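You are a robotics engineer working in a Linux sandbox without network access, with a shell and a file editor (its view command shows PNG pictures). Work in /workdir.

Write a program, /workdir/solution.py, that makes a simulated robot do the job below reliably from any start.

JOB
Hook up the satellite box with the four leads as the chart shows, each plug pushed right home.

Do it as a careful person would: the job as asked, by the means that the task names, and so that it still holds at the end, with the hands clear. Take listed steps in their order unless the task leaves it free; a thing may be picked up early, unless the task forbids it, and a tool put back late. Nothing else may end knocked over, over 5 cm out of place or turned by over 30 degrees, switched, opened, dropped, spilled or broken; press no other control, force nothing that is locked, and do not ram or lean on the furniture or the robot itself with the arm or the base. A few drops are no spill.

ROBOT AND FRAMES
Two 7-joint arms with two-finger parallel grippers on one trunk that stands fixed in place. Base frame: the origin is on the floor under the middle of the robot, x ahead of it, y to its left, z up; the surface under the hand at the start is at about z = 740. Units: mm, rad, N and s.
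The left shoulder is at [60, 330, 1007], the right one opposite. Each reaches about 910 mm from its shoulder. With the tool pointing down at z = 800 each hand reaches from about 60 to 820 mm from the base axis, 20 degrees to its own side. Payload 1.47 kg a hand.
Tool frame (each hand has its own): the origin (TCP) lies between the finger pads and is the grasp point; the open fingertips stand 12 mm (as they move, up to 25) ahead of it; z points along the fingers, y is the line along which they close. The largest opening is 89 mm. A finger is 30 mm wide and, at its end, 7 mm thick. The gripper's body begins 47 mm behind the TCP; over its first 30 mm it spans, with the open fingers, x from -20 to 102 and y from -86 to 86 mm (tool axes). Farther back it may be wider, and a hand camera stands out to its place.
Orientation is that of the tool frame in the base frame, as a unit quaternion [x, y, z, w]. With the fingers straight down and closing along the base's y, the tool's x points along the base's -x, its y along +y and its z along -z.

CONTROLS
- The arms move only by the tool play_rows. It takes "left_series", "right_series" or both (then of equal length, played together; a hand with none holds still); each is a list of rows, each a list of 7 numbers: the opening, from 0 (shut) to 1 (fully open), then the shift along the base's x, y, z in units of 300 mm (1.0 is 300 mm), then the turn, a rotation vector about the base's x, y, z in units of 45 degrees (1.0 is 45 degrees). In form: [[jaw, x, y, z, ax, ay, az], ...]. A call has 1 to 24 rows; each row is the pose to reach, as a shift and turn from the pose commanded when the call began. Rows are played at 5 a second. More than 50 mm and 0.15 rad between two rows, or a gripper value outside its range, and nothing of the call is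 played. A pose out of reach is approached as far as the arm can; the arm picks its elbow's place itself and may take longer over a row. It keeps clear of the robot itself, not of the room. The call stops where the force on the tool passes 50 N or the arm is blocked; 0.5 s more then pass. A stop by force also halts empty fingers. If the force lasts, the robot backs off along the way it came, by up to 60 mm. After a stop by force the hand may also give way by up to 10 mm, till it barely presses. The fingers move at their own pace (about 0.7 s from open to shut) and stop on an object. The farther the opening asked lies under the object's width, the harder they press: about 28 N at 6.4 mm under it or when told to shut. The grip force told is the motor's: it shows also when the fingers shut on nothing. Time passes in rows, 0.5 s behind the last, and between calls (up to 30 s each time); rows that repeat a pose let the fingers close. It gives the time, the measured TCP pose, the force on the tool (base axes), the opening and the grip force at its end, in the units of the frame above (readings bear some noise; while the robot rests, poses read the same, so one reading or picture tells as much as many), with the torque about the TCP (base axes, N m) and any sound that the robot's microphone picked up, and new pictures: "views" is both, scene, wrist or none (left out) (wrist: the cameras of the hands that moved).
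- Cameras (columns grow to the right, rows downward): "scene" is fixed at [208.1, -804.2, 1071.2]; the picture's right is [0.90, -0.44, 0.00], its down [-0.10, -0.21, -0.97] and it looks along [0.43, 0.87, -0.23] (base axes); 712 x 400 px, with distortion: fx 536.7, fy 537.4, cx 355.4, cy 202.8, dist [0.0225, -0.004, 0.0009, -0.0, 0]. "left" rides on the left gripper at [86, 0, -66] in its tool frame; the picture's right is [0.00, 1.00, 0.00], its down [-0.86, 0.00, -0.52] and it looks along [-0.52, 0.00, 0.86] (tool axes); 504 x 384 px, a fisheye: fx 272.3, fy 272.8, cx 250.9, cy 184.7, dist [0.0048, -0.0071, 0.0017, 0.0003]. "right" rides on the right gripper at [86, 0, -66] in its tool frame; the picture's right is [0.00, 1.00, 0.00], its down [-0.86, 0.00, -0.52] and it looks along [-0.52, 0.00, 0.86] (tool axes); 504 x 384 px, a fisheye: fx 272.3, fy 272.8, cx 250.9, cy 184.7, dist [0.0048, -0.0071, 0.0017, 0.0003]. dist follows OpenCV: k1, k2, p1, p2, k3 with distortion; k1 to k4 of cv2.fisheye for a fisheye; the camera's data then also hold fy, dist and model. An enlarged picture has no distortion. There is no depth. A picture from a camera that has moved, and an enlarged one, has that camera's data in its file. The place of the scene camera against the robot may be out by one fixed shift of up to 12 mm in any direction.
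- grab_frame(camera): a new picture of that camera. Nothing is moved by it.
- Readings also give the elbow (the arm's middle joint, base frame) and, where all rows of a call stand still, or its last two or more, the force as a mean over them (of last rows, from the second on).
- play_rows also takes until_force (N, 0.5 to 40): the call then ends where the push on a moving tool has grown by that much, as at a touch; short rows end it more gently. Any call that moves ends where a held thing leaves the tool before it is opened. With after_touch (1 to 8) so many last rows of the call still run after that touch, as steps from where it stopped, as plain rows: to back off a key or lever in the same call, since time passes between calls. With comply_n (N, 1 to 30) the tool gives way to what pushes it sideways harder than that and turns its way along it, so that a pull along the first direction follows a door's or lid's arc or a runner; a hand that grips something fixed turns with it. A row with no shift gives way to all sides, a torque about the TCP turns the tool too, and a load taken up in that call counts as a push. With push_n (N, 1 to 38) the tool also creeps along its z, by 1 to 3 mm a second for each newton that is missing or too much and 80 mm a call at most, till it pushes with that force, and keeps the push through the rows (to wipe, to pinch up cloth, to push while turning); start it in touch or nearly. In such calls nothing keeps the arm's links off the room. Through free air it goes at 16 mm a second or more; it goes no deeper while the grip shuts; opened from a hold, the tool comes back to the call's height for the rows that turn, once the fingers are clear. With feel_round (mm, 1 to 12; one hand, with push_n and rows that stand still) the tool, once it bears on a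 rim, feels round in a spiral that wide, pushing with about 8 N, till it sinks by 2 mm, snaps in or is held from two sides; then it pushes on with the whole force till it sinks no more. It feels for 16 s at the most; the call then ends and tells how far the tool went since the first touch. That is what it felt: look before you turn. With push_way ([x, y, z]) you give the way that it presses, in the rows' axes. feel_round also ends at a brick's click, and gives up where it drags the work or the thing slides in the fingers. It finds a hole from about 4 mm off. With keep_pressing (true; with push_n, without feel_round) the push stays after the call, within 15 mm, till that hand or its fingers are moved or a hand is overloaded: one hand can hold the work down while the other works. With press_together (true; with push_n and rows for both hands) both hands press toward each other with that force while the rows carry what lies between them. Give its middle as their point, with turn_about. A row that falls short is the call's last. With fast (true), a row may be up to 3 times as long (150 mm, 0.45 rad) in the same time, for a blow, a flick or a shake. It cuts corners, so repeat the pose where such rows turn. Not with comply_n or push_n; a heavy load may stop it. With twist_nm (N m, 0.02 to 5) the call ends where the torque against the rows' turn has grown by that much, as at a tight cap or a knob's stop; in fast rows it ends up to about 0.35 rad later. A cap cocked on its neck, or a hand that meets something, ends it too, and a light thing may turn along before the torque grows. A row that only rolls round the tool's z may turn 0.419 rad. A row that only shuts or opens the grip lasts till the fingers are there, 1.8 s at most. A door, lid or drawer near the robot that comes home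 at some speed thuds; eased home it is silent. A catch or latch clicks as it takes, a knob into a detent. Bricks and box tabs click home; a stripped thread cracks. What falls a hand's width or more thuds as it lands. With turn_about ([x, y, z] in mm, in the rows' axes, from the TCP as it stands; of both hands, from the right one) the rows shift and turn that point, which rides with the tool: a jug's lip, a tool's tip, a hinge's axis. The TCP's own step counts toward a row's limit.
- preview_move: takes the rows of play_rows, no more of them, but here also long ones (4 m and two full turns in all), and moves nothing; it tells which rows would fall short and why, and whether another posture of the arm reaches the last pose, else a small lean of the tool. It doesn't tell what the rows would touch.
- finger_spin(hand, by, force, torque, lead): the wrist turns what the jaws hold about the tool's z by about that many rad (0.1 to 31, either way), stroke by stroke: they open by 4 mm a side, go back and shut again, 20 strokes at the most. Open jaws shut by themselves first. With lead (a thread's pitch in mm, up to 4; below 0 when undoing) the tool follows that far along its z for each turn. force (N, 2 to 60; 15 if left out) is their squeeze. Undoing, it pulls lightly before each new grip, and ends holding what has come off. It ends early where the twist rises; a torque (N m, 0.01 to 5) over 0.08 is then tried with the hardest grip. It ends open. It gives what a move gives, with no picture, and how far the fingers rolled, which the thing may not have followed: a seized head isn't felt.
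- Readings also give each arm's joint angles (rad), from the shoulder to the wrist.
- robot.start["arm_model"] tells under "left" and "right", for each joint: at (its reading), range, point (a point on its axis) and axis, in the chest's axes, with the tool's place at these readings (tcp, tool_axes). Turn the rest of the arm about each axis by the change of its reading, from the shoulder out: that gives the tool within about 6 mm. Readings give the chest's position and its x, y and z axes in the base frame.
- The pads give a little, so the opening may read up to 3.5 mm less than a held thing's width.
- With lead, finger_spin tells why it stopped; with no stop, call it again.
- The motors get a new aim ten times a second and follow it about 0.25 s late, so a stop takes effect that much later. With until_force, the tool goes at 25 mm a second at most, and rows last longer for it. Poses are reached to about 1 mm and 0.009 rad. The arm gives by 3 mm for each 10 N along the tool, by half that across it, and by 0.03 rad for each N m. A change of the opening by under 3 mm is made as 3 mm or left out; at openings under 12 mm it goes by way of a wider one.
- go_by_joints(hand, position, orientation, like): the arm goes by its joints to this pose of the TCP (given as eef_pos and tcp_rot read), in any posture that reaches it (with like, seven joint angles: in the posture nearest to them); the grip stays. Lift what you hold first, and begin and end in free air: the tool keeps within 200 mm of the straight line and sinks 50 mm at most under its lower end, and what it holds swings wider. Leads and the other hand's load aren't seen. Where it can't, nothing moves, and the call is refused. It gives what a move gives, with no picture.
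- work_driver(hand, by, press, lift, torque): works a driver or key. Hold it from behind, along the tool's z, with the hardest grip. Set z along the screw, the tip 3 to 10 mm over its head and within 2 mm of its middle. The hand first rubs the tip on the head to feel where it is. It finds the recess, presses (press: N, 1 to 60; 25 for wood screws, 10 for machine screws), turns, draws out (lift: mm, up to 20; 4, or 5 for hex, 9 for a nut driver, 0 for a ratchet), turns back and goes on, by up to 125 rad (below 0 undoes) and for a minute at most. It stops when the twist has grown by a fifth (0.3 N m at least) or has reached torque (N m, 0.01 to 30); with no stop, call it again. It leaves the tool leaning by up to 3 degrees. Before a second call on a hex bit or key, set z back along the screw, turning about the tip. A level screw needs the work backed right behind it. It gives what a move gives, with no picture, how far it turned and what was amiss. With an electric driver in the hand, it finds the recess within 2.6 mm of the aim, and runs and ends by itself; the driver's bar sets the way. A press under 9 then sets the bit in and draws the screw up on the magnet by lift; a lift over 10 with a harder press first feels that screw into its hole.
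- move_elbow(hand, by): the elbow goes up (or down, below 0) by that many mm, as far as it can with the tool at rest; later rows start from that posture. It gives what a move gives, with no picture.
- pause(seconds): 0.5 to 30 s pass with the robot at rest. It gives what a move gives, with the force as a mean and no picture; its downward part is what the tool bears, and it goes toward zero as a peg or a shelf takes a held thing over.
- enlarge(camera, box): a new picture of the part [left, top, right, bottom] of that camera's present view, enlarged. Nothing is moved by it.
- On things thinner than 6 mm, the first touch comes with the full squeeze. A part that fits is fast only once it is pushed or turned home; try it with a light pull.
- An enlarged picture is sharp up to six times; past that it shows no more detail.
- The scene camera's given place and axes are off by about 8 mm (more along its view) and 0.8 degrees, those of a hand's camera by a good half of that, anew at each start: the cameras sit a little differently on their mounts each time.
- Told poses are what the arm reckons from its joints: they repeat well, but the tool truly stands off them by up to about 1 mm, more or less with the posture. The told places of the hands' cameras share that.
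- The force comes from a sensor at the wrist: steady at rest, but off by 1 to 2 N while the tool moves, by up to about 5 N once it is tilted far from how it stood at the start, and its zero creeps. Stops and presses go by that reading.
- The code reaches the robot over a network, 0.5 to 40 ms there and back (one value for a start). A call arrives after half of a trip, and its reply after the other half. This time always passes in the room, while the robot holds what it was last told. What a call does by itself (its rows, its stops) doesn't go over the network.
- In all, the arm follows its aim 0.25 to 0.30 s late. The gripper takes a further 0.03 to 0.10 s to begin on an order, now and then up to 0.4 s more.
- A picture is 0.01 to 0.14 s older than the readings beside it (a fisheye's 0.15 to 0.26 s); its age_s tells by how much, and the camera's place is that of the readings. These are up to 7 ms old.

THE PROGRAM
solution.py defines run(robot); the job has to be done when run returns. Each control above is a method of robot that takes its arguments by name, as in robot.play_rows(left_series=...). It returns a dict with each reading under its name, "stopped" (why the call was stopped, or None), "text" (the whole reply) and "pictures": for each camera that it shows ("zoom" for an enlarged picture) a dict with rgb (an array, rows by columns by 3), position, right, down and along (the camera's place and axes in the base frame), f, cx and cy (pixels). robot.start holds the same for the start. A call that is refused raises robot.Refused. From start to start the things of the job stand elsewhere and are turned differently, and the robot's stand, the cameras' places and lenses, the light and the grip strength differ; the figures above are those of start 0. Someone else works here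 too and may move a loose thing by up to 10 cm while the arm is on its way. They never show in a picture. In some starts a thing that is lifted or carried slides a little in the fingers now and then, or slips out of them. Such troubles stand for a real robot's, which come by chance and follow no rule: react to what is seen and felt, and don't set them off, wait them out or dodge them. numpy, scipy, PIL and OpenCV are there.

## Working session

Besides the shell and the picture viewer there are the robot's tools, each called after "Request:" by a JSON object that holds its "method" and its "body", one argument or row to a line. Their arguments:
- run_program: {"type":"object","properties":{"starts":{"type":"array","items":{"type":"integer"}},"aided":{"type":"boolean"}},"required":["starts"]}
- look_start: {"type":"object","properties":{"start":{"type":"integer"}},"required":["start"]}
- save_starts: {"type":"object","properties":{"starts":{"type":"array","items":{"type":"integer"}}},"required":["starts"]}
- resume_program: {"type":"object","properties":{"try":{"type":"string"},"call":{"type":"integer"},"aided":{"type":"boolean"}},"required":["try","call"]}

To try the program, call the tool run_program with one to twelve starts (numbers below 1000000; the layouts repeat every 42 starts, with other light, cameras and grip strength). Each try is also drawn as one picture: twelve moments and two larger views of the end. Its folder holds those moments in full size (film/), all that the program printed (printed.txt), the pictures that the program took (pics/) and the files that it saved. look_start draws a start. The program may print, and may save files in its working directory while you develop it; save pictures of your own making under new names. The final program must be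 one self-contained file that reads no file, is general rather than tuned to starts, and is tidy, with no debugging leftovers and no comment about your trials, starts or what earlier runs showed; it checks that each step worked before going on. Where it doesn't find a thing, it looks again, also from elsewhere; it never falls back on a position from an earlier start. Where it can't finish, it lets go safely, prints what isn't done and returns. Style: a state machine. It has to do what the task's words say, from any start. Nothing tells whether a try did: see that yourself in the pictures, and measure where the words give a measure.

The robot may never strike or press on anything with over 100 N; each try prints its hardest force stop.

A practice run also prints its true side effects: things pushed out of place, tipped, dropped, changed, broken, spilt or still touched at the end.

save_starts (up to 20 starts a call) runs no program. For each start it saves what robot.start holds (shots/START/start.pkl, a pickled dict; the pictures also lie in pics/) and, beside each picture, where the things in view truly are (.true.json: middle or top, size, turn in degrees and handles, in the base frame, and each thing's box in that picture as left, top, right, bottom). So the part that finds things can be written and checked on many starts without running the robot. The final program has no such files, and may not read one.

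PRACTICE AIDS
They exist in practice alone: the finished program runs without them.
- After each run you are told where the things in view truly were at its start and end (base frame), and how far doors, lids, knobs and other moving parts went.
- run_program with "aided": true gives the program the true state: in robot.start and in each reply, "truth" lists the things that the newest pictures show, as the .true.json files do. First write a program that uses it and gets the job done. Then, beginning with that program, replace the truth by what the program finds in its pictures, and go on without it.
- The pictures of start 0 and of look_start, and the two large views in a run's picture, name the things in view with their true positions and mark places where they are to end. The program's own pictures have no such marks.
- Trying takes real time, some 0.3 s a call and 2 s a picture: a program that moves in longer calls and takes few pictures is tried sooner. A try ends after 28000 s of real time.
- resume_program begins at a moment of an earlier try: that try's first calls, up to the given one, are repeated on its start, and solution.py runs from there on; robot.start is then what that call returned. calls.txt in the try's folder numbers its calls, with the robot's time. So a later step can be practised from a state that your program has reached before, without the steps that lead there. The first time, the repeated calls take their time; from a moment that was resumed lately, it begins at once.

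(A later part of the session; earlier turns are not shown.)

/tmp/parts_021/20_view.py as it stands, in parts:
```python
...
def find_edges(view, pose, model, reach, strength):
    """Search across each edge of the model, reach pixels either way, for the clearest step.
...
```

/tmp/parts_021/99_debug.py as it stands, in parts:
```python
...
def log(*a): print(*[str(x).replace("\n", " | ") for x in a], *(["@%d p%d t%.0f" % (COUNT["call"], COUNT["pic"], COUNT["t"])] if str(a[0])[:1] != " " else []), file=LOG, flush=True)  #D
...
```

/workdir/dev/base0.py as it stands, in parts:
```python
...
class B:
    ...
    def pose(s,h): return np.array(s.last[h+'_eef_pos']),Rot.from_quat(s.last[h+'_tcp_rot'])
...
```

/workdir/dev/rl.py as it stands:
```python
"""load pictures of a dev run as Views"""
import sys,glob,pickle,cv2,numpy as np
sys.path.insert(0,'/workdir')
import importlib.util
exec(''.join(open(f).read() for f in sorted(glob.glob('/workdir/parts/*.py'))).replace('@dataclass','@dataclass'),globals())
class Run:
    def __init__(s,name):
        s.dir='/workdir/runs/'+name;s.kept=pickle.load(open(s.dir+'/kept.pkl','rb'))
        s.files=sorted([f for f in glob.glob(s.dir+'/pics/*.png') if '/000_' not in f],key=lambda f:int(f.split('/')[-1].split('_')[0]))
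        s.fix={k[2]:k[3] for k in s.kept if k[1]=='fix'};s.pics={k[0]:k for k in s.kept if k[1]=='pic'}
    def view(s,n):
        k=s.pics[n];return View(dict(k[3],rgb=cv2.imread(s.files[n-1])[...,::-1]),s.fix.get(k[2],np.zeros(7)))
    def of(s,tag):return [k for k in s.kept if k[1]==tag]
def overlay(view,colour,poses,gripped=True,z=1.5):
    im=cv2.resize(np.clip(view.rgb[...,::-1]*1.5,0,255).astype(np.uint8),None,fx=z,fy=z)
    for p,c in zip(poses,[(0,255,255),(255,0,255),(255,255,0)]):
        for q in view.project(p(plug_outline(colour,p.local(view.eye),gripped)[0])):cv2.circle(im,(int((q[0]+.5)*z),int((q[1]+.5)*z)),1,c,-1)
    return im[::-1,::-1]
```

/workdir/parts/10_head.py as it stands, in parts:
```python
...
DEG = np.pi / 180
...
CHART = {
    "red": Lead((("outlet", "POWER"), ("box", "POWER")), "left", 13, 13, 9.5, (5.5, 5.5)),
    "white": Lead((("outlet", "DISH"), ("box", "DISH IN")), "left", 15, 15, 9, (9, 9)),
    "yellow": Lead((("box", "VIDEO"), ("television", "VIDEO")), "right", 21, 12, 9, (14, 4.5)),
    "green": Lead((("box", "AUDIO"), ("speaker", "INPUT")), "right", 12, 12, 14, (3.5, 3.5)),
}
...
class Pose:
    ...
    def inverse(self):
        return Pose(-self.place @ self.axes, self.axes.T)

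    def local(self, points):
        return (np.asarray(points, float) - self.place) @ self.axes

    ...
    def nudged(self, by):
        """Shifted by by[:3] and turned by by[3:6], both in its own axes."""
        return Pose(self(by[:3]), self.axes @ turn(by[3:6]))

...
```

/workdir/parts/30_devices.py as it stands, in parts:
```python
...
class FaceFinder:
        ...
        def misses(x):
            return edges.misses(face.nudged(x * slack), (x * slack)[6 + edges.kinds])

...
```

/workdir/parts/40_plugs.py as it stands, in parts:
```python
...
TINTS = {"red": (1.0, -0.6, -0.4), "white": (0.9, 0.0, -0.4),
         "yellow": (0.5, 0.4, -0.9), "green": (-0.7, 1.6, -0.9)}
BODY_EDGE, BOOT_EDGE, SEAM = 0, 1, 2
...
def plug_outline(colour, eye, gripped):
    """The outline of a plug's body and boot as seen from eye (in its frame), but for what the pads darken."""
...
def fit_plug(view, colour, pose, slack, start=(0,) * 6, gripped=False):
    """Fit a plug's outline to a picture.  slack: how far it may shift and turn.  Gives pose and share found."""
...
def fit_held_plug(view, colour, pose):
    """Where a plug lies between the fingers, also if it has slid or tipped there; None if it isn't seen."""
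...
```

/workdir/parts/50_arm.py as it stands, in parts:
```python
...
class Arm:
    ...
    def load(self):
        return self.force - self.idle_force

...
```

```bash
cd /workdir; python3 dev/rep.py 025; grep -h "   hold" runs/025_*/log.txt | cut -c1-70 | awk 'NR%4==0'; grep -h SEAT runs/025_*/log.txt | python3 -c "
import sys,collections,numpy as np
d=collections.defaultdict(list)
for l in sys.stdin:
    k=l.split(')')[0][9:];g,s=l.split(')')[1].split()[:2];d[k].append(float(g))
for k,v in d.items():print(k,np.round(np.percentile(v,[0,25,50,75,100]),1))"
```

```text
025_start168 t807 Wo:.* Yb:i?gcae?Hp* Yt:.>* Gb:H* Rb:H* Ro:i?[CLEAR] Gs:.>>* Ro:.* Wb:i[CLEAR] Wb:igcae??Hp* V F  slid b5 s16 t1 
025_start169 t790 Yb:H* Yt:.>* Wo:igc~a~~[DOWN] Gb:H* Gs:.>* Ro:.* Wo:igc~a~ep* Wb:H* Rb:H* V F  slid b3 s3 t3 
025_start170 t734 Wo:.* Wb:H* Yb:H* Yt:.>* Gb:H* Rb:H* Ro:.* Gs:.>* V F  slid b3 s2 t3 
025_start178 t696 Wb:H* Yb:H* Yt:.>* Wo:.* Rb:H* Gb:H* Gs:.>* Ro:.* V F  slid b2 s3 t2 
025_start185 t851 Yb:H* Wb:igca~~[DOWN] Wo:.* Yt:.>* Gb:H* Rb:H* Ro:.* Gs:.>>* Wb:[search]H* V[gap-1.0 0.9] F  slid b4 s15 t2 
025_start186 t722 Yb:H* Wo:.* Wb:H* Yt:.>* Gb:H* Rb:H* Ro:.* Gs:[search].* V F  slid b2 s2 t3 
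025_start187 t716 Yb:H* Wb:H* Wo:.* Yt:.>* Gb:H* Rb:H* Ro:.* Gs:.>>*gp>[NOSNAP] V F  slid b6 s21 t3 
025_start188 t753 Yb:H* Wb:H* Wo:.* Yt:.>* Gb:H* Rb:H* Ro:.* Gs:.>* V F  slid b5 s4 t3 
025_start189 t785 Yb:H* Wb:H* Wo:.* Yt:.>>*[gap0.7 0.91]gp>[NOSNAP] Gb:H* Rb:H* Ro:.* Gs:.>* V F  slid b6 s3 t19 
025_start190 t728 Yb:H* Wb:H* Wo:.* Yt:.>* Gb:H* Rb:H* Ro:.* Gs:.>* V F  slid b4 s3 t3 
025_start191 t773 Wb:H* Yb:H* Yt:.>* Wo:.* Rb:i[CLEAR] Gb:H* Gs:.>* Ro:.* Rb:H* V F  slid b3 s3 t1 
025_start202 t721 Yb:H* Wo:.* Wb:H* Yt:.* Gb:H* Rb:H* Ro:i?gcaep* Gs:.>* V F  slid b6 s3 t4 
   hold [0.0 0.9 2.3] [-7.2 -6.6 30.4]
   hold [ 0.1  0.4 -0.3] [-5.9 -5.9 32.5]
   hold [0.5 1.2 0.3] [-10.6  -7.6  31.7]
   hold [ 0.2 -0.3  1.2] [-5.2  3.5 31.4]
   hold [ 0.5  1.7 -0.6] [-6.3 -6.7 29.8]
   hold [0.5 1.3 1.7] [-10.4  -6.2  30.4]
   hold [ 0.1  1.5 -0.6] [-11.1  -6.1  30.2]
   hold [-0.1  0.1 -0.2] [-10.6  -5.6  30.6]
   hold [ 0.5 -0.3 -0.8] [-7.7 -4.6 33.6]
   hold [0.7 0.9 0.5] [-8.5 -5.2 30.1]
   hold [-0.1  1.4 -0.1] [-10.2  -6.1  31.7]
   hold [ 0.4  0.7 -0.4] [-12.8  -5.4  31.9]
'outlet', 'DISH' [-0.6 -0.4 -0.2 -0.1  0.3]
'box', 'VIDEO' [-0.1  0.1  0.3  0.4  0.6]
'television', 'VIDEO' [0.  0.1 0.2 0.2 0.7]
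'box', 'AUDIO' [-0.1  0.   0.2  0.2  0.4]
'box', 'POWER' [-0.1 -0.   0.   0.1  0.4]
'speaker', 'INPUT' [0.  0.1 0.2 0.4 0.6]
'outlet', 'POWER' [-1.  -0.4 -0.2  0.   0.3]
'box', 'DISH IN' [0.2 0.3 0.4 0.5 0.6]
```

```bash
cd /workdir && grep -B14 -A3 PUT_DOWN runs/025_start169/log.txt | cut -c1-150;  grep -B14 -A3 PUT_DOWN runs/025_start185/log.txt | cut -c1-150; cat parts/40_plugs.py
```

```text
   socket [585.3 210.9 776.4] -0.1 moved [-7.9 -3.9  1.5] mid [615.3 237.9 776.4]
   face outlet 0.78 1.0
   socket [585.4 211.0 776.5] -0.0 moved [0.1 0.1 0.1] mid [615.4 238.0 776.5]
INSPECT ('white', ('outlet', 'DISH')) @178 p35 t236
   plug [539.9 196.0 746.9] -1 0.93 29
GRASP ('white', ('outlet', 'DISH')) @182 p36 t238
   again [539.8 196.0 748.4] -0.8 0 0.9
   grip 15.2 [ 0.3 -0.3  0.0] [-0.1  0.1  0.2]
CARRY ('white', ('outlet', 'DISH')) @187 p37 t246
   held 0.81 [-0.2 -1.1 -5.6] [-0.0 -6.7 -0.0]
ALIGN ('white', ('outlet', 'DISH')) @190 p38 t255
   held 0.78 [-0.0 -0.5 -1.2] [-0.0  3.1  0.1]
   hole 0.36 0.62 [-0.0  0.1 -0.2] -6.0
   held 0.82 [-0.1  0.0 -2.4] [ 0.0 20.9  0.0]
PUT_DOWN ('white', ('outlet', 'DISH')) @193 p40 t259
CHOOSE ('white', ('outlet', 'DISH')) @196 p40 t270
    [('r', 'o', 592.0, 356.0, -10, 2.5), ('r', 'b', 514.0, 73.0, -15, 7.0), ('w', 'o', 543.0, 195.0, -5, 4.5), ('w', 'b', 540.0, 34.0, -10, 5.0), ('g'
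MEASURE ('green', ('box', 'AUDIO')) @203 p42 t276
   parked right [ 0.4 -0.6 -0.5  2.4 -0.3  1.3 -3.1]
   face box 0.86 1.0
   socket [659.1 131.3 776.2] 4.0 moved [1.1 0.1 0.4] mid [742.4  14.8 776.2]
INSPECT ('white', ('box', 'DISH IN')) @129 p29 t173
   plug [600.9  85.7 747.8] -13 0.94 29
GRASP ('white', ('box', 'DISH IN')) @133 p30 t176
   again [600.9  86.1 747.9] 0.0 0 0.99
   grip 14.7 [-0.2 -0.2 -0.2] [0.0 0.2 0.2]
CARRY ('white', ('box', 'DISH IN')) @138 p31 t184
   held 0.94 [ 0.1 -0.2 -0.0] [-0.0 -0.1  0.0]
ALIGN ('white', ('box', 'DISH IN')) @141 p32 t191
   held 0.84 [-0.1  0.4 -3.4] [0.1 7.0 0.0]
   hole 0.6 1.0 [ 0.0  0.1 -0.1] -10.4
   held 0.84 [ 0.0 -0.3 -2.4] [0.0 6.4 0.1]
PUT_DOWN ('white', ('box', 'DISH IN')) @144 p34 t196
CHOOSE ('white', ('box', 'DISH IN')) @147 p34 t208
    [('r', 'o', 598.0, 322.0, 0, 2.5), ('r', 'b', 590.0, 31.0, -5, 8.0), ('w', 'o', 640.0, 241.0, -10, 0.5), ('w', 'b', 603.0, 81.0, -15, 4.0), ('y', 
MEASURE ('white', ('outlet', 'DISH')) @154 p36 t215
# --------------------------------------------------------- seeing the leads
# A plug's pose has its origin in the middle of the body and x toward the nose.

TINTS = {"red": (1.0, -0.6, -0.4), "white": (0.9, 0.0, -0.4),
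         "yellow": (0.5, 0.4, -0.9), "green": (-0.7, 1.6, -0.9)}
BODY_EDGE, BOOT_EDGE, SEAM = 0, 1, 2


def lying_pose(colour, x, y, yaw):
    return Pose(np.array([x, y, TABLE_Z + CHART[colour].height / 2]), heading(yaw))


def plug_corners(colour, margin=0.0):
    lead = CHART[colour]
    half = np.array([BODY, lead.width, lead.height]) / 2 + margin
    return box_corners(-half - [BOOT[0], 0, 0], half + [lead.nose, 0, 0])


class TableMap:
    """A picture laid on the table, a pixel to a mm (rows along x), with a mask for each lead."""
    LEVEL = TABLE_Z + 7

    def __init__(self, view, middle, half, faces):
        self.view = view
        self.origin = np.round(middle[:2]) - half
        x, y = np.mgrid[:2 * half[0], :2 * half[1]] + self.origin[:, None, None]
        pixels = view.project(np.stack([x, y, np.full(x.shape, self.LEVEL)], axis=-1))
        self.rgb = sample(cv2.GaussianBlur(view.rgb, (0, 0), max(0.5, 0.5 * view.scale(middle))), pixels)
        self.open = view.shows(pixels)
        for name, face in faces.items():
            for low, high in solids(name):
                self.open &= ~self.shade(face(box_corners(np.subtract(low, 3), np.add(high, 3))))
        fronts = np.array(sorted((face.place[1], face.place[0]) for face in faces.values()))
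        self.open &= x < np.interp(y, *fronts.T) + 70
        self.masks = self.sort_colours()

    def sort_colours(self):
        table = np.median(self.rgb[self.open & (self.rgb[..., 2] > 0.85 * self.rgb[..., 0])], axis=0)
        redness, yellowness = np.moveaxis(-np.diff(np.log((self.rgb + 8) / (table + 8))), -1, 0)
        dark = self.rgb.max(axis=-1) < 0.4 * table.max()
        floor = self.open & ((redness > 0.25) | dark)
        for axis in (1, 0):
            beyond = (floor & self.open).sum(axis) > 0.55 * self.open.sum(axis)
            self.open &= np.expand_dims(~ndimage.binary_opening(beyond, iterations=6, border_value=1), axis)
        plain = np.where((self.open & ~dark)[..., None], self.rgb, table)
        excess = (self.rgb + 8) / (cv2.medianBlur(plain.astype(np.uint8), 61) + 8.0) - 1
        hues = {"red": (redness > 0.3) & (yellowness < 0.15 + 0.4 * redness),
                "yellow": (yellowness > 0.33) & (redness > -0.02) & (redness < 0.5 * yellowness),
                "green": (redness < -0.04) & (yellowness - redness > 0.3),
                "white": (abs(redness - 0.1) < 0.2) & (abs(yellowness - 0.1) < 0.2)}
        masks = {}
        for colour, hue in hues.items():
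            tint = excess @ TINTS[colour] * self.open
            labels, _ = ndimage.label(hue & (tint > np.maximum(0.1, 0.45 * ndimage.maximum_filter(tint, 7))))
            masks[colour] = (labels > 0) & (np.bincount(labels.ravel(), tint.ravel())[labels] > 12)
        return masks

    def cells(self, points):
        """(column, row) of the places under these points."""
        return (points[..., :2] - self.origin)[..., ::-1]

    def shade(self, corners):
        """The part of the map that a convex thing with these corners hides."""
        eye = self.view.eye
        spots = eye + (corners - eye) * ((eye[2] - self.LEVEL) / np.maximum(eye[2] - corners[:, 2:], 20))
        outline = cv2.convexHull(np.round(self.cells(spots)).astype(np.int32))
        return cv2.fillConvexPoly(np.zeros(self.rgb.shape[:2], np.uint8), outline, 1) > 0

    def plugs(self, colour, seated=(), least=0.7):
        """The loose plugs of that colour, the clearest first; seated: poses of plugs to pass over."""
        mask = self.masks[colour].copy()
        for pose in seated:
            mask &= ~self.shade(pose(plug_corners(colour, 4)))
        width = CHART[colour].width
        across, along = np.mgrid[-18:19, -36:25]
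        outside = np.minimum(np.maximum(abs(across) - width / 2, abs(along) - BODY / 2), np.maximum(
            abs(across) - np.interp(-along, [BODY / 2, BODY / 2 + BOOT[0] + 2], [BOOT[1], CORD]), along))
        drawing = np.clip(0.7 - outside / 2, 0, 1).astype(np.float32)
        across, along = np.mgrid[-24:25, -50:39]
        patch = np.stack([along, across, 0 * along], axis=-1)
        image = cv2.GaussianBlur(mask.astype(np.float32), (0, 0), 0.8)
        bulk = cv2.GaussianBlur(image, (0, 0), 6)
        found = []
        while bulk.max() > 0.45:
            row, column = np.unravel_index(bulk.argmax(), bulk.shape)
            cv2.circle(bulk, (int(column), int(row)), 14, 0, -1)
            tries = []
            for yaw in np.arange(-180, 180, 5) * DEG:
                pose = lying_pose(colour, *(self.origin + [row, column]), yaw)
                scores = cv2.matchTemplate(sample(image, self.cells(pose(patch))), drawing, cv2.TM_CCOEFF_NORMED)
                _, score, _, (forward, left) = cv2.minMaxLoc(scores)
                tries.append((score, Pose(pose([forward - 14, left - 6, 0]), pose.axes)))
            found.append(max(tries, key=lambda item: item[0]))
        plugs = []
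        for score, pose in sorted(found, key=lambda item: -item[0]):
            if score > least and all(np.linalg.norm(pose.place - other.place) > 20 for other in plugs):
                pose.score = score  #D
                plugs.append(pose)
        return plugs

    def cord(self, colour, plug):
        """Frames along a plug's cord, each with its x toward the plug."""
        image = cv2.GaussianBlur(self.masks[colour].astype(np.float32), (0, 0), 1.5)
        place, yaw, frames = plug([-BODY / 2 - BOOT[0], 0, 0]), plug.yaw, []
        bends = np.arange(-30, 31, 3) * DEG
        for step in range(38):
            rays = np.array([[place - k * ahead(yaw + bend) for k in range(3, 12, 2)] for bend in bends])
            scores = sample(image, self.cells(rays)).mean(axis=1) - 0.1 * abs(bends)
            yaw += bends[scores.argmax()]
            place = place - 5 * ahead(yaw)
            if scores.max() > 0.4 and step > 2:
                frames.append(Pose(place, heading(yaw)))
        return frames

    def crowding(self, colour, frame, back, front, half):
        """How many square mm of other leads show in that rectangle of the frame."""
        along, across = np.mgrid[back:front, -half:half + 0.5]
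        cells = self.cells(Pose(frame.place, heading(frame.yaw))(np.stack([along, across, 0 * along], axis=-1)))
        return sum(int(sample(mask.view(np.uint8), cells).sum()) for name, mask in self.masks.items() if name != colour)

    def covers(self, points):
        return sample(self.open.view(np.uint8), self.cells(points)).all()


def plug_outline(colour, eye, gripped):
    """The outline of a plug's body and boot as seen from eye (in its frame), but for what the pads darken."""
    lead = CHART[colour]
    half = np.array([BODY, lead.width, lead.height]) / 2 - ROUNDING
    corners = box_corners(-half, half)
    sight = unit(-eye)
    plane = np.linalg.svd(sight[None])[2][1:]

    def flat(points):
        return np.float32((points - eye) @ plane.T / ((points - eye) @ sight)[..., None] * np.linalg.norm(eye))

    def beside(rows, points, margin):
        hull = cv2.convexHull(flat(np.vstack(points)))
        return [row for row in rows if cv2.pointPolygonTest(hull, flat(row[0]).tolist(), True) < -margin]

    starts = corners[cv2.convexHull(flat(corners), returnPoints=False)[:, 0]]
    stops = np.roll(starts, -1, axis=0)
    outs = unit(np.cross(stops - starts, starts - eye))
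    outs *= np.sign((outs * starts).sum(axis=1, keepdims=True))
    body = []
    for start, stop, out, following in zip(starts, stops, outs, np.roll(outs, -1, axis=0)):
        body += line_edge(start + ROUNDING * out, stop + ROUNDING * out, out, BODY_EDGE, 0.8)
        count = round(4 * np.linalg.norm(following - out))
        for between in unit(out + (following - out) * (np.arange(count)[:, None] + 0.5) / max(count, 1)):
            body.append((stop + ROUNDING * between, np.cross(sight, between), between, BODY_EDGE))
    if gripped:
        body = [row for row in body if abs(row[2][1]) < 0.85]
    ring = np.array([[0, np.cos(angle), np.sin(angle)] for angle in np.arange(36) * np.pi / 18])
    root, end = np.array([-BODY / 2, 0, 0]), np.array([-BODY / 2 - BOOT[0], 0, 0])
    boot = [row for out in unit(np.cross(sight, [1, 0, 0])) * [[1], [-1]]
            for row in line_edge(root + out * BOOT[1], end + out * BOOT[2], out, BOOT_EDGE, 0.8)]
    rim = beside([(end + BOOT[2] * out, np.cross([1, 0, 0], out), out, BOOT_EDGE) for out in ring
                  if out @ sight > 0 or sight[0] > 0.5], [end + ring * CORD, 2 * end + ring * CORD], 0.3)
    seam = [(root + BOOT[1] * out, np.cross([1, 0, 0], out), out, SEAM) for out in ring if gripped and out[2] > 0.1]
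    return as_model(beside(body, [root + ring * BOOT[1], end + ring * BOOT[2], 2 * end + ring * BOOT[2]], 0.5)
                    + beside(boot, [corners], ROUNDING + 0.5) + rim + seam)


def fit_plug(view, colour, pose, slack, start=(0,) * 6, gripped=False):
    """Fit a plug's outline to a picture.  slack: how far it may shift and turn.  Gives pose and share found."""
    slack, scale = np.r_[slack, 0.1, 0.1, 0.1], view.scale(pose.place)
    state = np.r_[start, 0, 0, 0] / slack
    expected = len(plug_outline(colour, pose.local(view.eye), gripped)[0])

    def strength(inner, outer):
        either_way = (model[3] == SEAM) | (colour == "white" and pose.place[2] > TABLE_Z + 25)
        return np.maximum((inner - outer) @ TINTS[colour] / 2.5,
                          either_way[:, None] * np.linalg.norm(inner - outer, axis=-1) / 3)

    def misses(x):
        return edges.misses(pose.nudged(x * slack), (x * slack)[6 + edges.kinds] - 0.3 / scale) / scale

    for reach in (1.6, 1.0, 0.6) if gripped else (3.0, 2.0, 1.0, 0.6):
        now = pose.nudged(state * slack)
        model = plug_outline(colour, now.local(view.eye), gripped)
        edges = find_edges(view, now, model, max(reach * scale, 2), strength)
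        state = least_squares(lambda x: np.r_[0.5 * soften(misses(x) / (0.25 * reach)), x], state, method="lm").x
    fit_plug.last = (edges, misses(state), state * slack)  #D
    return pose.nudged(state * slack), (abs(misses(state)) < 0.35).sum() / max(len(model[0]), expected)


def fit_held_plug(view, colour, pose):
    """Where a plug lies between the fingers, also if it has slid or tipped there; None if it isn't seen."""
    slips = sorted(((0, 0, rise, 0, tip, 0) for rise in (0, -2, 2, -4, -6, -8) for tip in np.arange(-4, 5) * 0.09),
                   key=lambda slip: abs(slip[2]) + 18 * abs(slip[4]))
    plug, share = None, 0.55
    for count, slip in enumerate(slips):
        if share > 0.85 and count > 8:
            break
        other, other_share = fit_plug(view, colour, pose, [0.4, 1.0, 2.0, 0.005, 0.15, 0.005], slip, gripped=True)
        if other_share > share:
            plug, share = other, other_share
    plug and log("   held", round(share, 2), pose.local(plug.place), turn_between(pose.axes, plug.axes) @ pose.axes / DEG)  #D
    return plug


def hidden_up_to(socket, colour, plug, eye):
    """How high, from a socket's middle, the held plug hides the plate from that eye."""
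    lead = CHART[colour]
    rays = plug([[BODY / 2, 0, lead.height / 2 - 0.8], [BODY / 2 + lead.nose, 0, lead.nose_size[1] / 2]]) - eye
    eye, rays = socket.local(eye), rays @ socket.axes
    return (eye[2] - eye[0] * rays[:, 2] / rays[:, 0]).max()


def fit_hole(view, end, socket, colour, plug):
    """A socket's pose made true across and in height by its hole, as seen over the held plug; None if not seen."""
    name, label = end
    points, along, outward, kinds = socket_model(name, [label], [])
    points = points - [0, DEVICES[name].sockets[label].offset, 0]
    horizon = hidden_up_to(socket, colour, plug, view.eye) + 0.7
    shifts = np.stack(np.meshgrid(0, np.arange(-7, 7.1, 0.25), np.arange(-4, 4.1, 0.25)), axis=-1).reshape(-1, 1, 3)
    inner, outer = (sample(view.grey, view.project(socket(shifts + points + k * outward))) + 5 for k in (-0.6, 0.6))
    shown = (shifts + points)[..., 2] > horizon
    scores = (np.clip(1 - inner / outer, -0.2, 0.6) * shown).sum(axis=1) / np.maximum(shown.sum(axis=1), len(points) / 2)
    best = scores.argmax()
    if scores[best] < 0.2:
        return None
    model = tuple(column[shown[best]] for column in (points, along, outward, kinds))
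    found, edges, share = fit_face(view, Pose(socket(shifts[best, 0]), socket.axes), model,
                                   [0.01, 1, 1, 1e-4, 1e-4, 1e-4], (0.8, 0.5))
    log("   hole", round(scores[best], 2), round(share, 2), socket.local(found.place), round(horizon, 1))  #D
    if abs(found.place[2] - TABLE_Z - SOCKET_HEIGHT) > 2.2:     # too much for a fault in height: the device has slid
        ray = found.place - view.eye
        found = found.shifted(ray * (socket.place[2] - found.place[2]) / ray[2])
    return found if share > 0.4 else None
```

```bash
cd /workdir && grep -n -A12 "^CARRY ('white', ('outlet" runs/025_start169/log.txt | tail -14 | cut -c1-120; cat > dev/o1.py <<'EOF'
import sys; sys.path.insert(0,'/workdir/dev')
import rl; from rl import *
ims=[]
for a in sys.argv[1:]:
    if '_' in a: r=Run(a);continue
    n=int(a);k=[k for k in r.of('look') if k[0]==n][0];v=r.view(n);p=Pose(*k[3]);q=fit_held_plug(v,k[2],p)
    im=overlay(v,k[2],[p]+([q] if q else []),z=1);raw=overlay(v,k[2],[],z=1)
    ims.append(np.vstack([cv2.resize(x,(400,400),interpolation=cv2.INTER_AREA) for x in(raw,im)]))
cv2.imwrite('/workdir/v/a.png',np.hstack(ims))
EOF
python3 dev/o1.py 025_start169 38 39 40 025_start185 32 33 34
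```

```text
--
309:CARRY ('white', ('outlet', 'DISH')) @398 p69 t522
310-   held 0.75 [ 0.1 -0.9  1.6] [-0.0  9.6 -0.1]
311-ALIGN ('white', ('outlet', 'DISH')) @401 p70 t531
312-   held 0.96 [ 0.0 -0.8 -1.4] [-0.0 -9.7  0.0]
313-   hole 0.6 1.0 [0.0 0.0 0.2] 0.2
314-   held 0.97 [ 0.0  0.2 -0.2] [-0.0  0.3 -0.0]
315-   hole 0.6 1.0 [ 0.0  0.1 -0.2] -3.4
316-ENTER ('white', ('outlet', 'DISH')) @404 p72 t533
317-       [-8.1  0.1 -1.0] [0.0 0.0 0.0]
318-       [-5.0  0.4  0.1] [0.1 0.0 0.0]
319-       [-4.0  0.2  0.3] [ 0.0  0.0 -0.2]
320-       [-2.7 -0.4  0.2] [-0.2  0.2 -0.1]
321-       [-1.4  0.5  0.4] [-0.1  0.2 -0.1]
   held 0.81 [-0.2 -1.1 -5.6] [-0.0 -6.7 -0.0]
   held 0.78 [-0.0 -0.5 -1.2] [-0.0  3.1  0.1]
   held 0.82 [-0.1  0.0 -2.4] [ 0.0 20.9  0.0]
   held 0.94 [ 0.1 -0.2 -0.0] [-0.0 -0.1  0.0]
   held 0.84 [-0.1  0.4 -3.4] [0.1 7.0 0.0]
   held 0.84 [ 0.0 -0.3 -2.4] [0.0 6.4 0.1]
```

View /workdir/v/a.png

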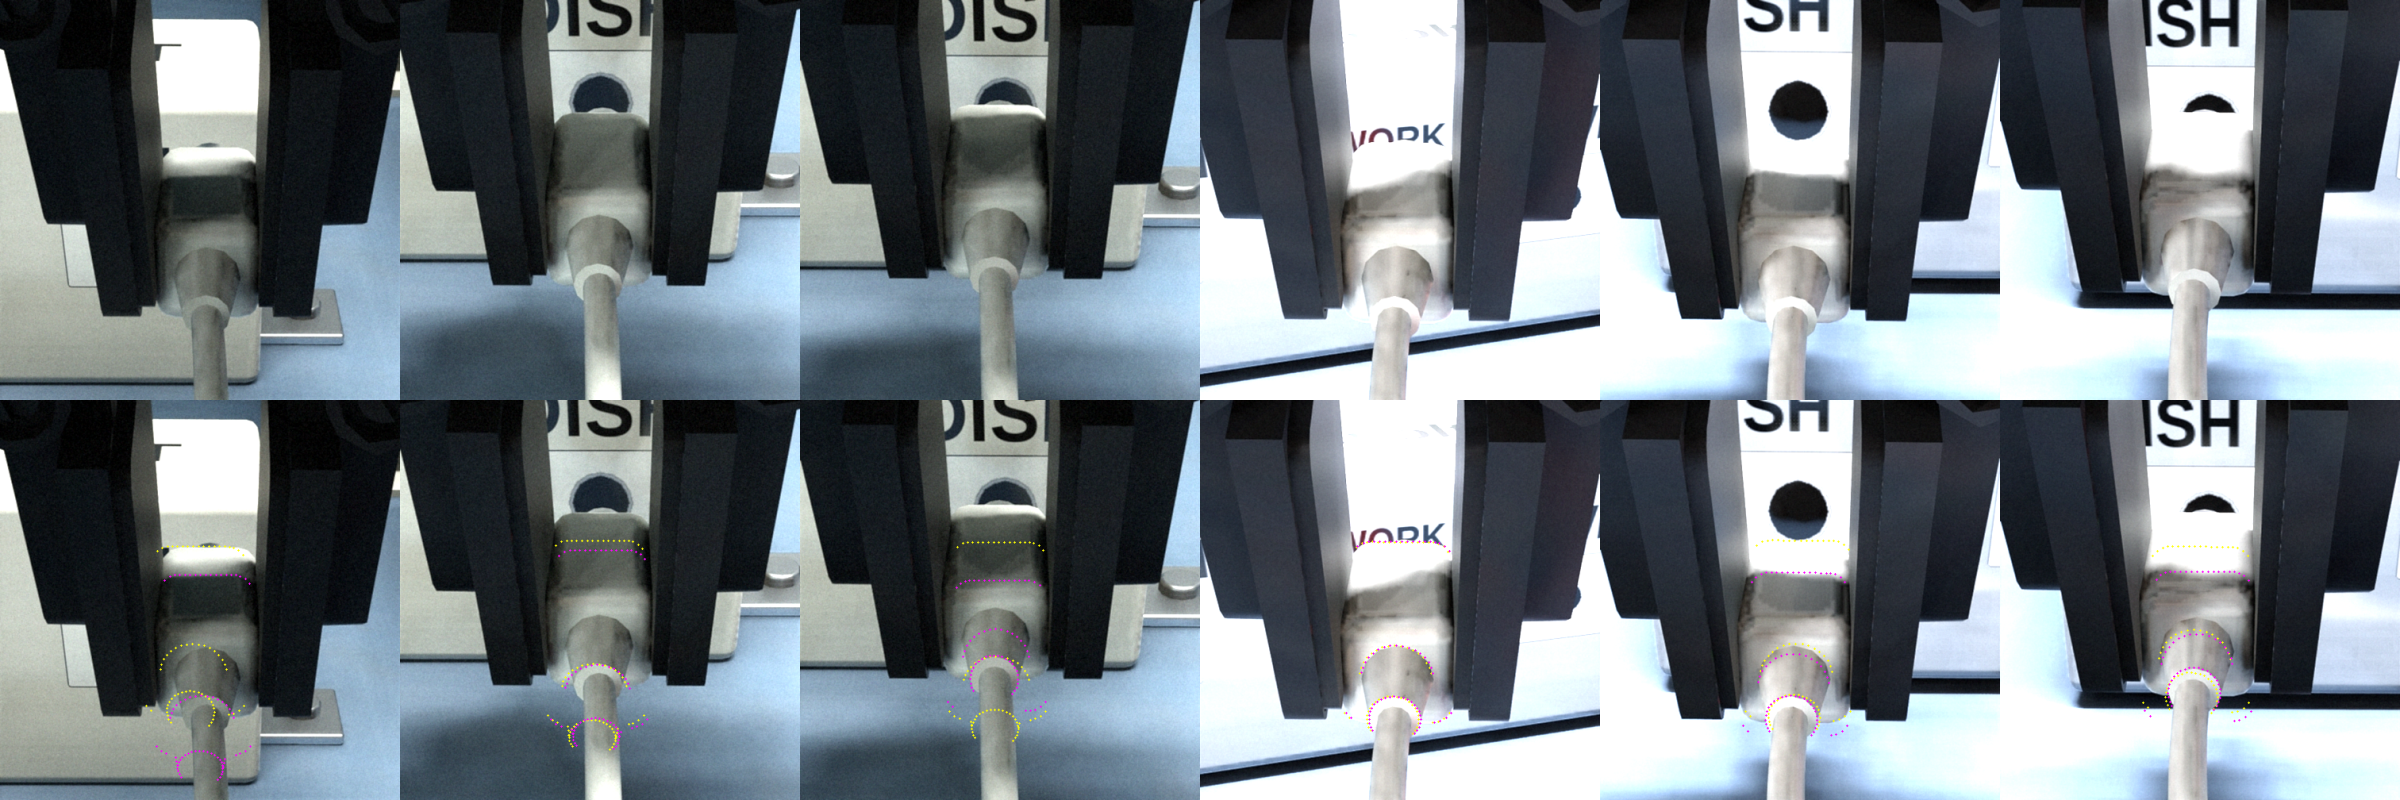

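```bash
cd /workdir && cat dev/t_held.py; sed -n 50,116p parts/20_view.py; nproc
```

```text
from rl import *
import rl,time,os
rl.LOG=open(os.devnull,'w')
from multiprocessing import Pool
def job(name):
    R=Run(name);out=[];ims=[];rng=np.random.default_rng(0)
    for n,_,c,end,tool,held,*_ in R.of('align'):
        v=R.view(n);P=Pose(*tool)@Pose(*held);res=[];t=time.time()
        for i in range(4):
            q=fit_held_plug(v,c,P.nudged(np.r_[0,rng.normal()*.3,rng.normal()*1.5,0,rng.normal()*.08,0]*(i>0)))
            res.append([np.nan]*3 if q is None else [*P.local(q([25,0,0]))[1:],(q.pitch-P.pitch)/DEG])
            if i==0:q0=q
        res=np.array(res);sh=fit_plug(v,c,q0,[.4,1,2,.005,.15,.005],gripped=True)[1] if q0 else 0
        if not(abs(res[:,:2]).max()<.3) or sh<.88:out.append(f'{name} {n} {c} {sh:.2f} {res.T[1]} {res.T[2]} {(time.time()-t)/4:.2f}s');ims.append(cv2.resize(overlay(v,c,[q0 or P]),(480,480),interpolation=cv2.INTER_AREA))
    return out,ims
if __name__=='__main__':
    names=[os.path.basename(r) for a in sys.argv[1:] for r in sorted(glob.glob('/workdir/runs/'+a+'_*'))];I=[]
    for o,ims in Pool(4).map(job,names):print('\n'.join(o));I+=ims
    I=(I+[np.zeros((480,480,3),np.uint8)]*8)[:8];cv2.imwrite('/workdir/v/a.png',np.vstack([np.hstack(I[:4]),np.hstack(I[4:])]))
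        return self.focal[0] / np.linalg.norm(point - self.eye)


@dataclass
class Edges:
    """Edge points of a model (in its frame) and where a picture shows them."""
    view: View
    points: np.ndarray
    outward: np.ndarray
    kinds: np.ndarray
    seen: np.ndarray
    normals: np.ndarray

    def misses(self, pose, swell=0.0, fix=None):
        """How far the model's edges lie outside those seen, in pixels."""
        pixels = self.view.project(pose(self.points + self.outward * np.reshape(swell, (-1, 1))), fix)
        return ((pixels - self.seen) * self.normals).sum(axis=1)


def edge_frames(view, pose, model):
    """Places, directions and outward normals in the picture of a model's edge points."""
    points, along, outward, _ = model
    pixels = view.project(pose(points))
    tangents = unit(view.project(pose(points + 0.1 * along)) - pixels)
    normals = tangents[:, ::-1] * [1, -1]
    normals *= np.sign(((view.project(pose(points + 0.1 * outward)) - pixels) * normals).sum(axis=1))[:, None]
    return pixels, tangents, normals


def find_edges(view, pose, model, reach, strength):
    """Search across each edge of the model, reach pixels either way, for the clearest step.

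    strength rates a step from the colours just inside and just outside it; 1 is barely enough.
    """
    pixels, tangents, normals = edge_frames(view, pose, model)
    steps = np.arange(-np.ceil(reach) - 3, np.ceil(reach) + 3.1, 0.5)
    grid = (pixels[:, None, None] + normals[:, None, None] * steps[None, :, None, None]
            + tangents[:, None, None] * np.arange(-2.0, 3.0)[None, None, :, None])
    profile = ndimage.gaussian_filter1d(sample(view.rgb, grid).mean(axis=2), 1.5, axis=1)
    rating = strength(profile[:, :-6], profile[:, 6:])
    steps = steps[3:-3]
    peaks = (rating[:, 1:-1] >= rating[:, :-2]) & (rating[:, 1:-1] > rating[:, 2:])
    weighted = peaks * rating[:, 1:-1] * np.exp(-0.5 * (steps[1:-1] / reach) ** 2)
    best = weighted.argmax(axis=1) + 1
    before, top, after = (rating[np.arange(len(best)), best + k] for k in (-1, 0, 1))
    shift = steps[best] + 0.25 * (after - before) / np.maximum(2 * top - before - after, 1e-6)
    good = (weighted.max(axis=1) > 0) & (top > 1) & view.shows(pixels, reach + 4)
    return Edges(view, model[0][good], model[2][good], model[3][good],
                 (pixels + normals * shift[:, None])[good], normals[good])


def soften(errors):
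    """Errors (in sigmas) reshaped so that least squares cares little for outliers."""
    return np.sign(errors) * np.sqrt(2 * np.log1p(0.5 * errors ** 2))


def line_edge(start, end, outward, kind, spacing):
    start, end = np.asarray(start, float), np.asarray(end, float)
    count = max(2, int(np.linalg.norm(end - start) / spacing))
    return [(start + (end - start) * (k + 0.5) / count, unit(end - start), outward, kind) for k in range(count)]


def as_model(rows):
    """Rows of (point, direction, outward, kind) as four arrays."""
    return tuple(np.array(column) for column in zip(*rows))


2
```

```bash
cd /workdir && cat > dev/t_held2.py <<'EOF'
"""in-hand fit on all recorded looks: from the grasp's guess, from the true pose, and from a slipped guess"""
import sys,os; sys.path.insert(0,'/workdir/dev'); os.environ['OMP_NUM_THREADS']='1'
import rl,time; from rl import *
rl.log=lambda *a:None
cv2.setNumThreads(1)
from multiprocessing import Pool
def carries(name):
    R=Run(name);L=[l for l in open(R.dir+'/log.txt') if l[0]!=' '];looks={k[0]:k for k in R.of('look')};al={k[0]:k for k in R.of('align')}
    for i,l in enumerate(L):
        if l.startswith('CARRY') and L[i+1].startswith('ALIGN'):
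            a,b=int(l.split()[-2][1:])+1,int(L[i+2].split()[-2][1:]);c=looks[a][2]
            vs={n:R.view(n) for n in range(a,b+1)}
            prior=vs[a].told.inverse()@Pose(*looks[a][3])
            ref=vs[b].told.inverse()@Pose(*al[b][4])@Pose(*al[b][5]) if L[i+2].startswith('ENTER') else prior
            for n,v in vs.items():yield n,c,v,v.told@prior,v.told@ref
def job(name):
    out=[];rng=np.random.default_rng(0)
    for n,c,v,prior,ref in carries(name):
        u=rng.random();slip=ref.nudged([0,0,rng.uniform(0,6),0,rng.uniform(-.25,.25),0])
        if c!='white' and u>.25:continue
        for kind,p in (('grasp',prior),('slip',slip))[:1+(u<.12 or c=='white' and u<.35)]:
            t=time.time();q=fit_held_plug(v,c,p)
            out.append((name,n,c,kind,*([9]*3 if q is None else [*ref.local(q([25,0,0]))[1:],(q.pitch-ref.pitch)/DEG]),time.time()-t,*ref.local(prior([25,0,0]))[1:],(prior.pitch-ref.pitch)/DEG))
    return out
if __name__=='__main__':
    names=[os.path.basename(r) for a in sys.argv[1:] for r in sorted(glob.glob('/workdir/runs/'+a+'_*'))]
    O=sum(Pool(2).map(job,names,1),[])
    for kind in ('grasp','slip'):
        for c in CHART:
            a=np.array([o[4:] for o in O if o[2:4]==(c,kind)]);e=np.hypot(a[:,0],a[:,1])
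            print(kind,c,len(a),'>.3/.6/1.5',[(e>t).sum().item() for t in(.3,.6,1.5)],'med %.2f pitch90 %.1f t %.2f'%(np.median(e),np.percentile(abs(a[:,2]),90),a[:,3].mean()),'prior sd',a[:,4:].std(0),'max',abs(a[:,4:]).max(0))
    for o in [o for o in O if np.hypot(*o[4:6])>.6][:30]:print(*o[:4],np.array(o[4:7]))
EOF
time python3 dev/t_held2.py 023 024 025
```

```text
grasp red 9 >.3/.6/1.5 [0, 0, 0] med 0.06 pitch90 0.1 t 0.75 prior sd [0.4 0.3 0.8] max [0.9 0.8 2.7]
grasp white 141 >.3/.6/1.5 [20, 12, 5] med 0.10 pitch90 0.5 t 0.83 prior sd [0.5 0.5 1.3] max [1.8 1.3 4.5]
grasp yellow 48 >.3/.6/1.5 [1, 0, 0] med 0.08 pitch90 0.1 t 0.73 prior sd [0.4 0.4 0.5] max [1.7 1.1 2.2]
grasp green 18 >.3/.6/1.5 [0, 0, 0] med 0.09 pitch90 0.1 t 0.73 prior sd [0.3 0.5 0.2] max [0.8 1.6 0.5]
slip red 4 >.3/.6/1.5 [2, 0, 0] med 0.29 pitch90 0.4 t 1.54 prior sd [0.4 0.3 0.1] max [0.7 0.5 0.4]
slip white 46 >.3/.6/1.5 [17, 9, 5] med 0.20 pitch90 2.3 t 1.71 prior sd [0.4 0.6 1.4] max [1.6 1.3 4.0]
slip yellow 24 >.3/.6/1.5 [20, 4, 4] med 0.34 pitch90 1.5 t 2.33 prior sd [0.5 0.4 0.5] max [1.7 0.8 2.2]
slip green 5 >.3/.6/1.5 [0, 0, 0] med 0.27 pitch90 0.2 t 1.96 prior sd [0.1 0.3 0.1] max [0.4 0.4 0.3]
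023_start27 21 yellow slip [0.0 1.7 1.5]
023_start4 29 white grasp [ 0.1 -1.1 -4.4]
024_start135 21 yellow slip [0.0 1.8 1.5]
024_start153 23 yellow slip [0.0 2.2 2.2]
025_start168 93 white grasp [-0.0  0.7  0.3]
025_start169 38 white grasp [-1.1 -2.7  6.7]
025_start169 39 white grasp [-0.3 -2.9  1.4]
025_start169 39 white slip [-0.0 12.2 12.7]
025_start169 40 white grasp [-0.6 -1.7 -6.7]
025_start169 40 white slip [-0.2  5.8 22.4]
025_start169 70 white grasp [ 0.9 -2.7 -9.4]
025_start169 71 white grasp [  2.0 -10.5 -18.6]
025_start178 46 white slip [-0.1  2.0  2.2]
025_start185 41 white grasp [ 0.1 -0.9 -2.8]
025_start185 41 white slip [-0.1 -0.8 -2.9]
025_start185 42 white grasp [0.2 0.7 1.0]
025_start185 42 white slip [0.0 0.8 1.2]
025_start185 43 white slip [-0.0 -1.9 -2.5]
025_start185 96 white grasp [0.1 1.0 1.2]
025_start185 96 white slip [-0.0  1.1  1.3]
025_start186 21 yellow slip [0.1 1.7 1.4]
025_start186 37 white grasp [-0.0 -1.1 -3.8]
025_start187 28 white grasp [-0.1 -0.8 -2.3]
025_start191 45 white slip [ 0.1 -0.9 -2.1]
025_start191 46 white slip [-0.0  3.0  3.4]
real	2m50.302s
user	3m36.951s
sys	0m0.861s
```

```bash
cd /workdir && cat > dev/t_held3.py <<'EOF'
"""all candidate fits with several scores, for white looks and some yellow ones"""
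import sys,os; sys.path.insert(0,'/workdir/dev')
from t_held2 import *
def scores(view,colour,pose):
    scale=view.scale(pose.place);model=plug_outline(colour,pose.local(view.eye),True);out=[]
    def strength(inner, outer):
        either_way = (model[3] == SEAM) | (colour == "white")
        return np.maximum((inner - outer) @ TINTS[colour] / 2.5, either_way[:, None] * np.linalg.norm(inner - outer, axis=-1) / 3)
    for reach in (1.0,1.6):
        e=find_edges(view,pose,model,reach*scale,strength);m=abs(e.misses(pose,rl.fit_plug.last[2][6+e.kinds]-.3/scale)/scale)
        out+=[(m<t).sum()/len(model[0]) for t in(.15,.3)]
    return out
def job(name):
    out=[];rng=np.random.default_rng(int(name.split('start')[1]))
    for n,c,v,prior,ref in carries(name):
        if rng.random()>(1 if c=='white' and name[-3:] in('169','185') else .45 if c=='white' else .08):continue
        if name=='025_start169' and n<41:ref=ref.nudged([0,-1.7,0,0,0,0])
        C=[]
        for tight,s in [(1,(0,y,0,0,0,0)) for y in(0,-1.2,1.2)]+[(0,(0,0,r,0,t,0)) for r in(0,-2,2,-4,4,-6) for t in np.arange(-2,3)*.1]:
            q,sh=fit_plug(v,c,prior if tight else ref,[.4,1.5,1,.005,.008,.005] if tight else [.4,1,2,.005,.15,.005],s,gripped=True)
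            C.append([tight,*ref.local(q([25,0,0]))[1:],(q.pitch-ref.pitch)/DEG,prior.local(q.place)[2],(q.pitch-prior.pitch)/DEG,sh,*scores(v,c,q)])
        out.append((name,n,c,np.array(C)))
    return out
if __name__=='__main__':
    names=[os.path.basename(r) for a in sys.argv[1:] for r in sorted(glob.glob('/workdir/runs/'+a+'_*'))]
    pickle.dump(sum(Pool(2).map(job,names,1),[]),open('/workdir/dev/held3.pkl','wb'))
EOF
time python3 dev/t_held3.py 023 024 025; cat > dev/a3.py <<'EOF'
import pickle,numpy as np
np.set_printoptions(precision=2,suppress=True,linewidth=200)
D=pickle.load(open('/workdir/dev/held3.pkl','rb'))
for white in (True,False):
  print('white' if white else 'other')
  for k,nm in enumerate(['old','1/.15','1/.3','1.6/.15','1.6/.3']):
    R=[]
    for name,n,c,C in D:
        if (c=='white')!=white:continue
        e=np.hypot(C[:,1],C[:,2]);s=C[:,6+k];t=s[:3].argmax()
        R.append((s[t],s[e<.5].max(initial=0),s[e>1.2].max(initial=0),e[t],np.median(s[e>1.2])))
    R=np.array(R);print(nm,len(R),'tight',np.percentile(R[:,0],[0,5,25,50]),'right',np.percentile(R[:,1],[0,5,50]),'wrong',np.percentile(R[:,2],[50,95,100]),'wrong-tight',np.percentile(R[:,2]-R[:,0],[50,95,100]),'tight err',np.percentile(R[:,3],[50,90,100]),'chance',R[:,4].mean().round(2))
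EOF
python3 dev/a3.py
```

```text
white
old 66 tight [0.67 0.76 0.93 0.96] right [0.   0.88 0.97] wrong [0.84 0.91 0.93] wrong-tight [-0.12  0.09  0.2 ] tight err [0.11 0.6  2.11] chance 0.65
1/.15 66 tight [0.35 0.59 0.82 0.88] right [0.   0.76 0.89] wrong [0.6  0.71 0.75] wrong-tight [-0.27  0.03  0.26] tight err [0.11 0.6  2.11] chance 0.36
1/.3 66 tight [0.49 0.75 0.88 0.92] right [0.   0.8  0.92] wrong [0.73 0.8  0.86] wrong-tight [-0.19  0.02  0.3 ] tight err [0.11 0.6  2.11] chance 0.52
1.6/.15 66 tight [0.26 0.56 0.76 0.83] right [0.   0.64 0.84] wrong [0.53 0.61 0.7 ] wrong-tight [-0.29  0.03  0.32] tight err [0.11 0.6  2.11] chance 0.3
1.6/.3 66 tight [0.37 0.68 0.82 0.87] right [0.   0.68 0.87] wrong [0.65 0.74 0.8 ] wrong-tight [-0.21  0.05  0.36] tight err [0.11 0.6  2.11] chance 0.42
other
old 28 tight [0.88 0.89 0.94 0.95] right [0.9  0.91 0.96] wrong [0.72 0.8  0.88] wrong-tight [-0.21 -0.14 -0.06] tight err [0.1  0.21 0.34] chance 0.49
1/.15 28 tight [0.71 0.75 0.86 0.91] right [0.83 0.85 0.92] wrong [0.5  0.66 0.74] wrong-tight [-0.38 -0.21 -0.04] tight err [0.1  0.21 0.34] chance 0.33
1/.3 28 tight [0.86 0.87 0.89 0.94] right [0.86 0.88 0.94] wrong [0.64 0.76 0.77] wrong-tight [-0.28 -0.16 -0.13] tight err [0.1  0.21 0.34] chance 0.44
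1.6/.15 28 tight [0.68 0.73 0.84 0.89] right [0.81 0.83 0.9 ] wrong [0.46 0.63 0.72] wrong-tight [-0.39 -0.19 -0.03] tight err [0.1  0.21 0.34] chance 0.3
1.6/.3 28 tight [0.84 0.85 0.88 0.92] right [0.84 0.86 0.92] wrong [0.59 0.72 0.74] wrong-tight [-0.31 -0.19 -0.17] tight err [0.1  0.21 0.34] chance 0.4
real	2m43.163s
user	3m9.720s
sys	0m0.544s
```

```bash
cd /workdir && cat > dev/a4.py <<'EOF'
import pickle,numpy as np
np.set_printoptions(precision=2,suppress=True,linewidth=200)
D=pickle.load(open('/workdir/dev/held3.pkl','rb'))
for name,n,c,C in D:
    e=np.hypot(C[:,1],C[:,2]);s=C[:,7];t=s[:3].argmax();b=3+s[3:].argmax()
    if e[t]>.45 or e[b]>.6 or s[b]-s[t]>.06:print(name,n,c,'tight',C[t,[1,2,3,6,7]],'free',C[b,[1,2,3,6,7]])
EOF
python3 dev/a4.py
```

```text
023_start37 50 red tight [ 0.04 -0.33 -0.92  0.94  0.71] free [-0.   -0.02  0.02  0.97  0.94]
023_start4 30 white tight [ 0.38 -0.94 -4.22  0.69  0.43] free [ 0.01 -0.07 -0.04  1.    0.96]
023_start9 64 green tight [-0.02 -0.24 -0.82  0.94  0.71] free [ 0.03 -0.02  0.03  0.95  0.86]
024_start131 89 yellow tight [-0.01  0.17 -0.78  0.98  0.86] free [0.04 0.06 0.08 0.99 0.95]
024_start153 87 white tight [-0.03  0.57  0.41  0.97  0.92] free [-0.06  0.45  0.6   0.99  0.95]
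025_start168 93 white tight [-0.05  0.63  0.17  0.97  0.81] free [-0.01  0.45  0.54  0.96  0.84]
025_start185 41 white tight [ 0.08 -0.93 -2.79  1.    0.9 ] free [-0.06 -0.85 -2.81  0.99  0.96]
025_start185 42 white tight [ 0.2  -1.9  -2.33  0.73  0.55] free [-0.01  0.89  1.01  0.89  0.81]
025_start185 43 white tight [ 0.15 -2.1  -2.51  0.88  0.7 ] free [-0.04 -0.01  0.01  0.99  0.97]
025_start185 96 white tight [0.03 0.37 0.38 0.86 0.75] free [-0.04  1.09  1.32  0.85  0.72]
025_start186 39 white tight [ 0.06 -0.97 -3.93  0.72  0.42] free [-0.01 -0.03  0.03  0.97  0.89]
025_start187 29 white tight [-0.05 -0.28 -0.72  1.    0.74] free [-0.02 -0.01  0.01  1.    0.97]
025_start189 38 white tight [-0.02  0.41  0.38  0.9   0.81] free [-0.01  0.01  0.02  0.87  0.88]
025_start191 45 white tight [ 0.05 -0.52 -2.74  0.99  0.9 ] free [ 0.06 -0.7  -2.31  0.96  0.9 ]
025_start191 47 white tight [ 0.06 -0.69 -3.54  0.57  0.35] free [-0.   -0.01  0.02  0.99  0.96]
```

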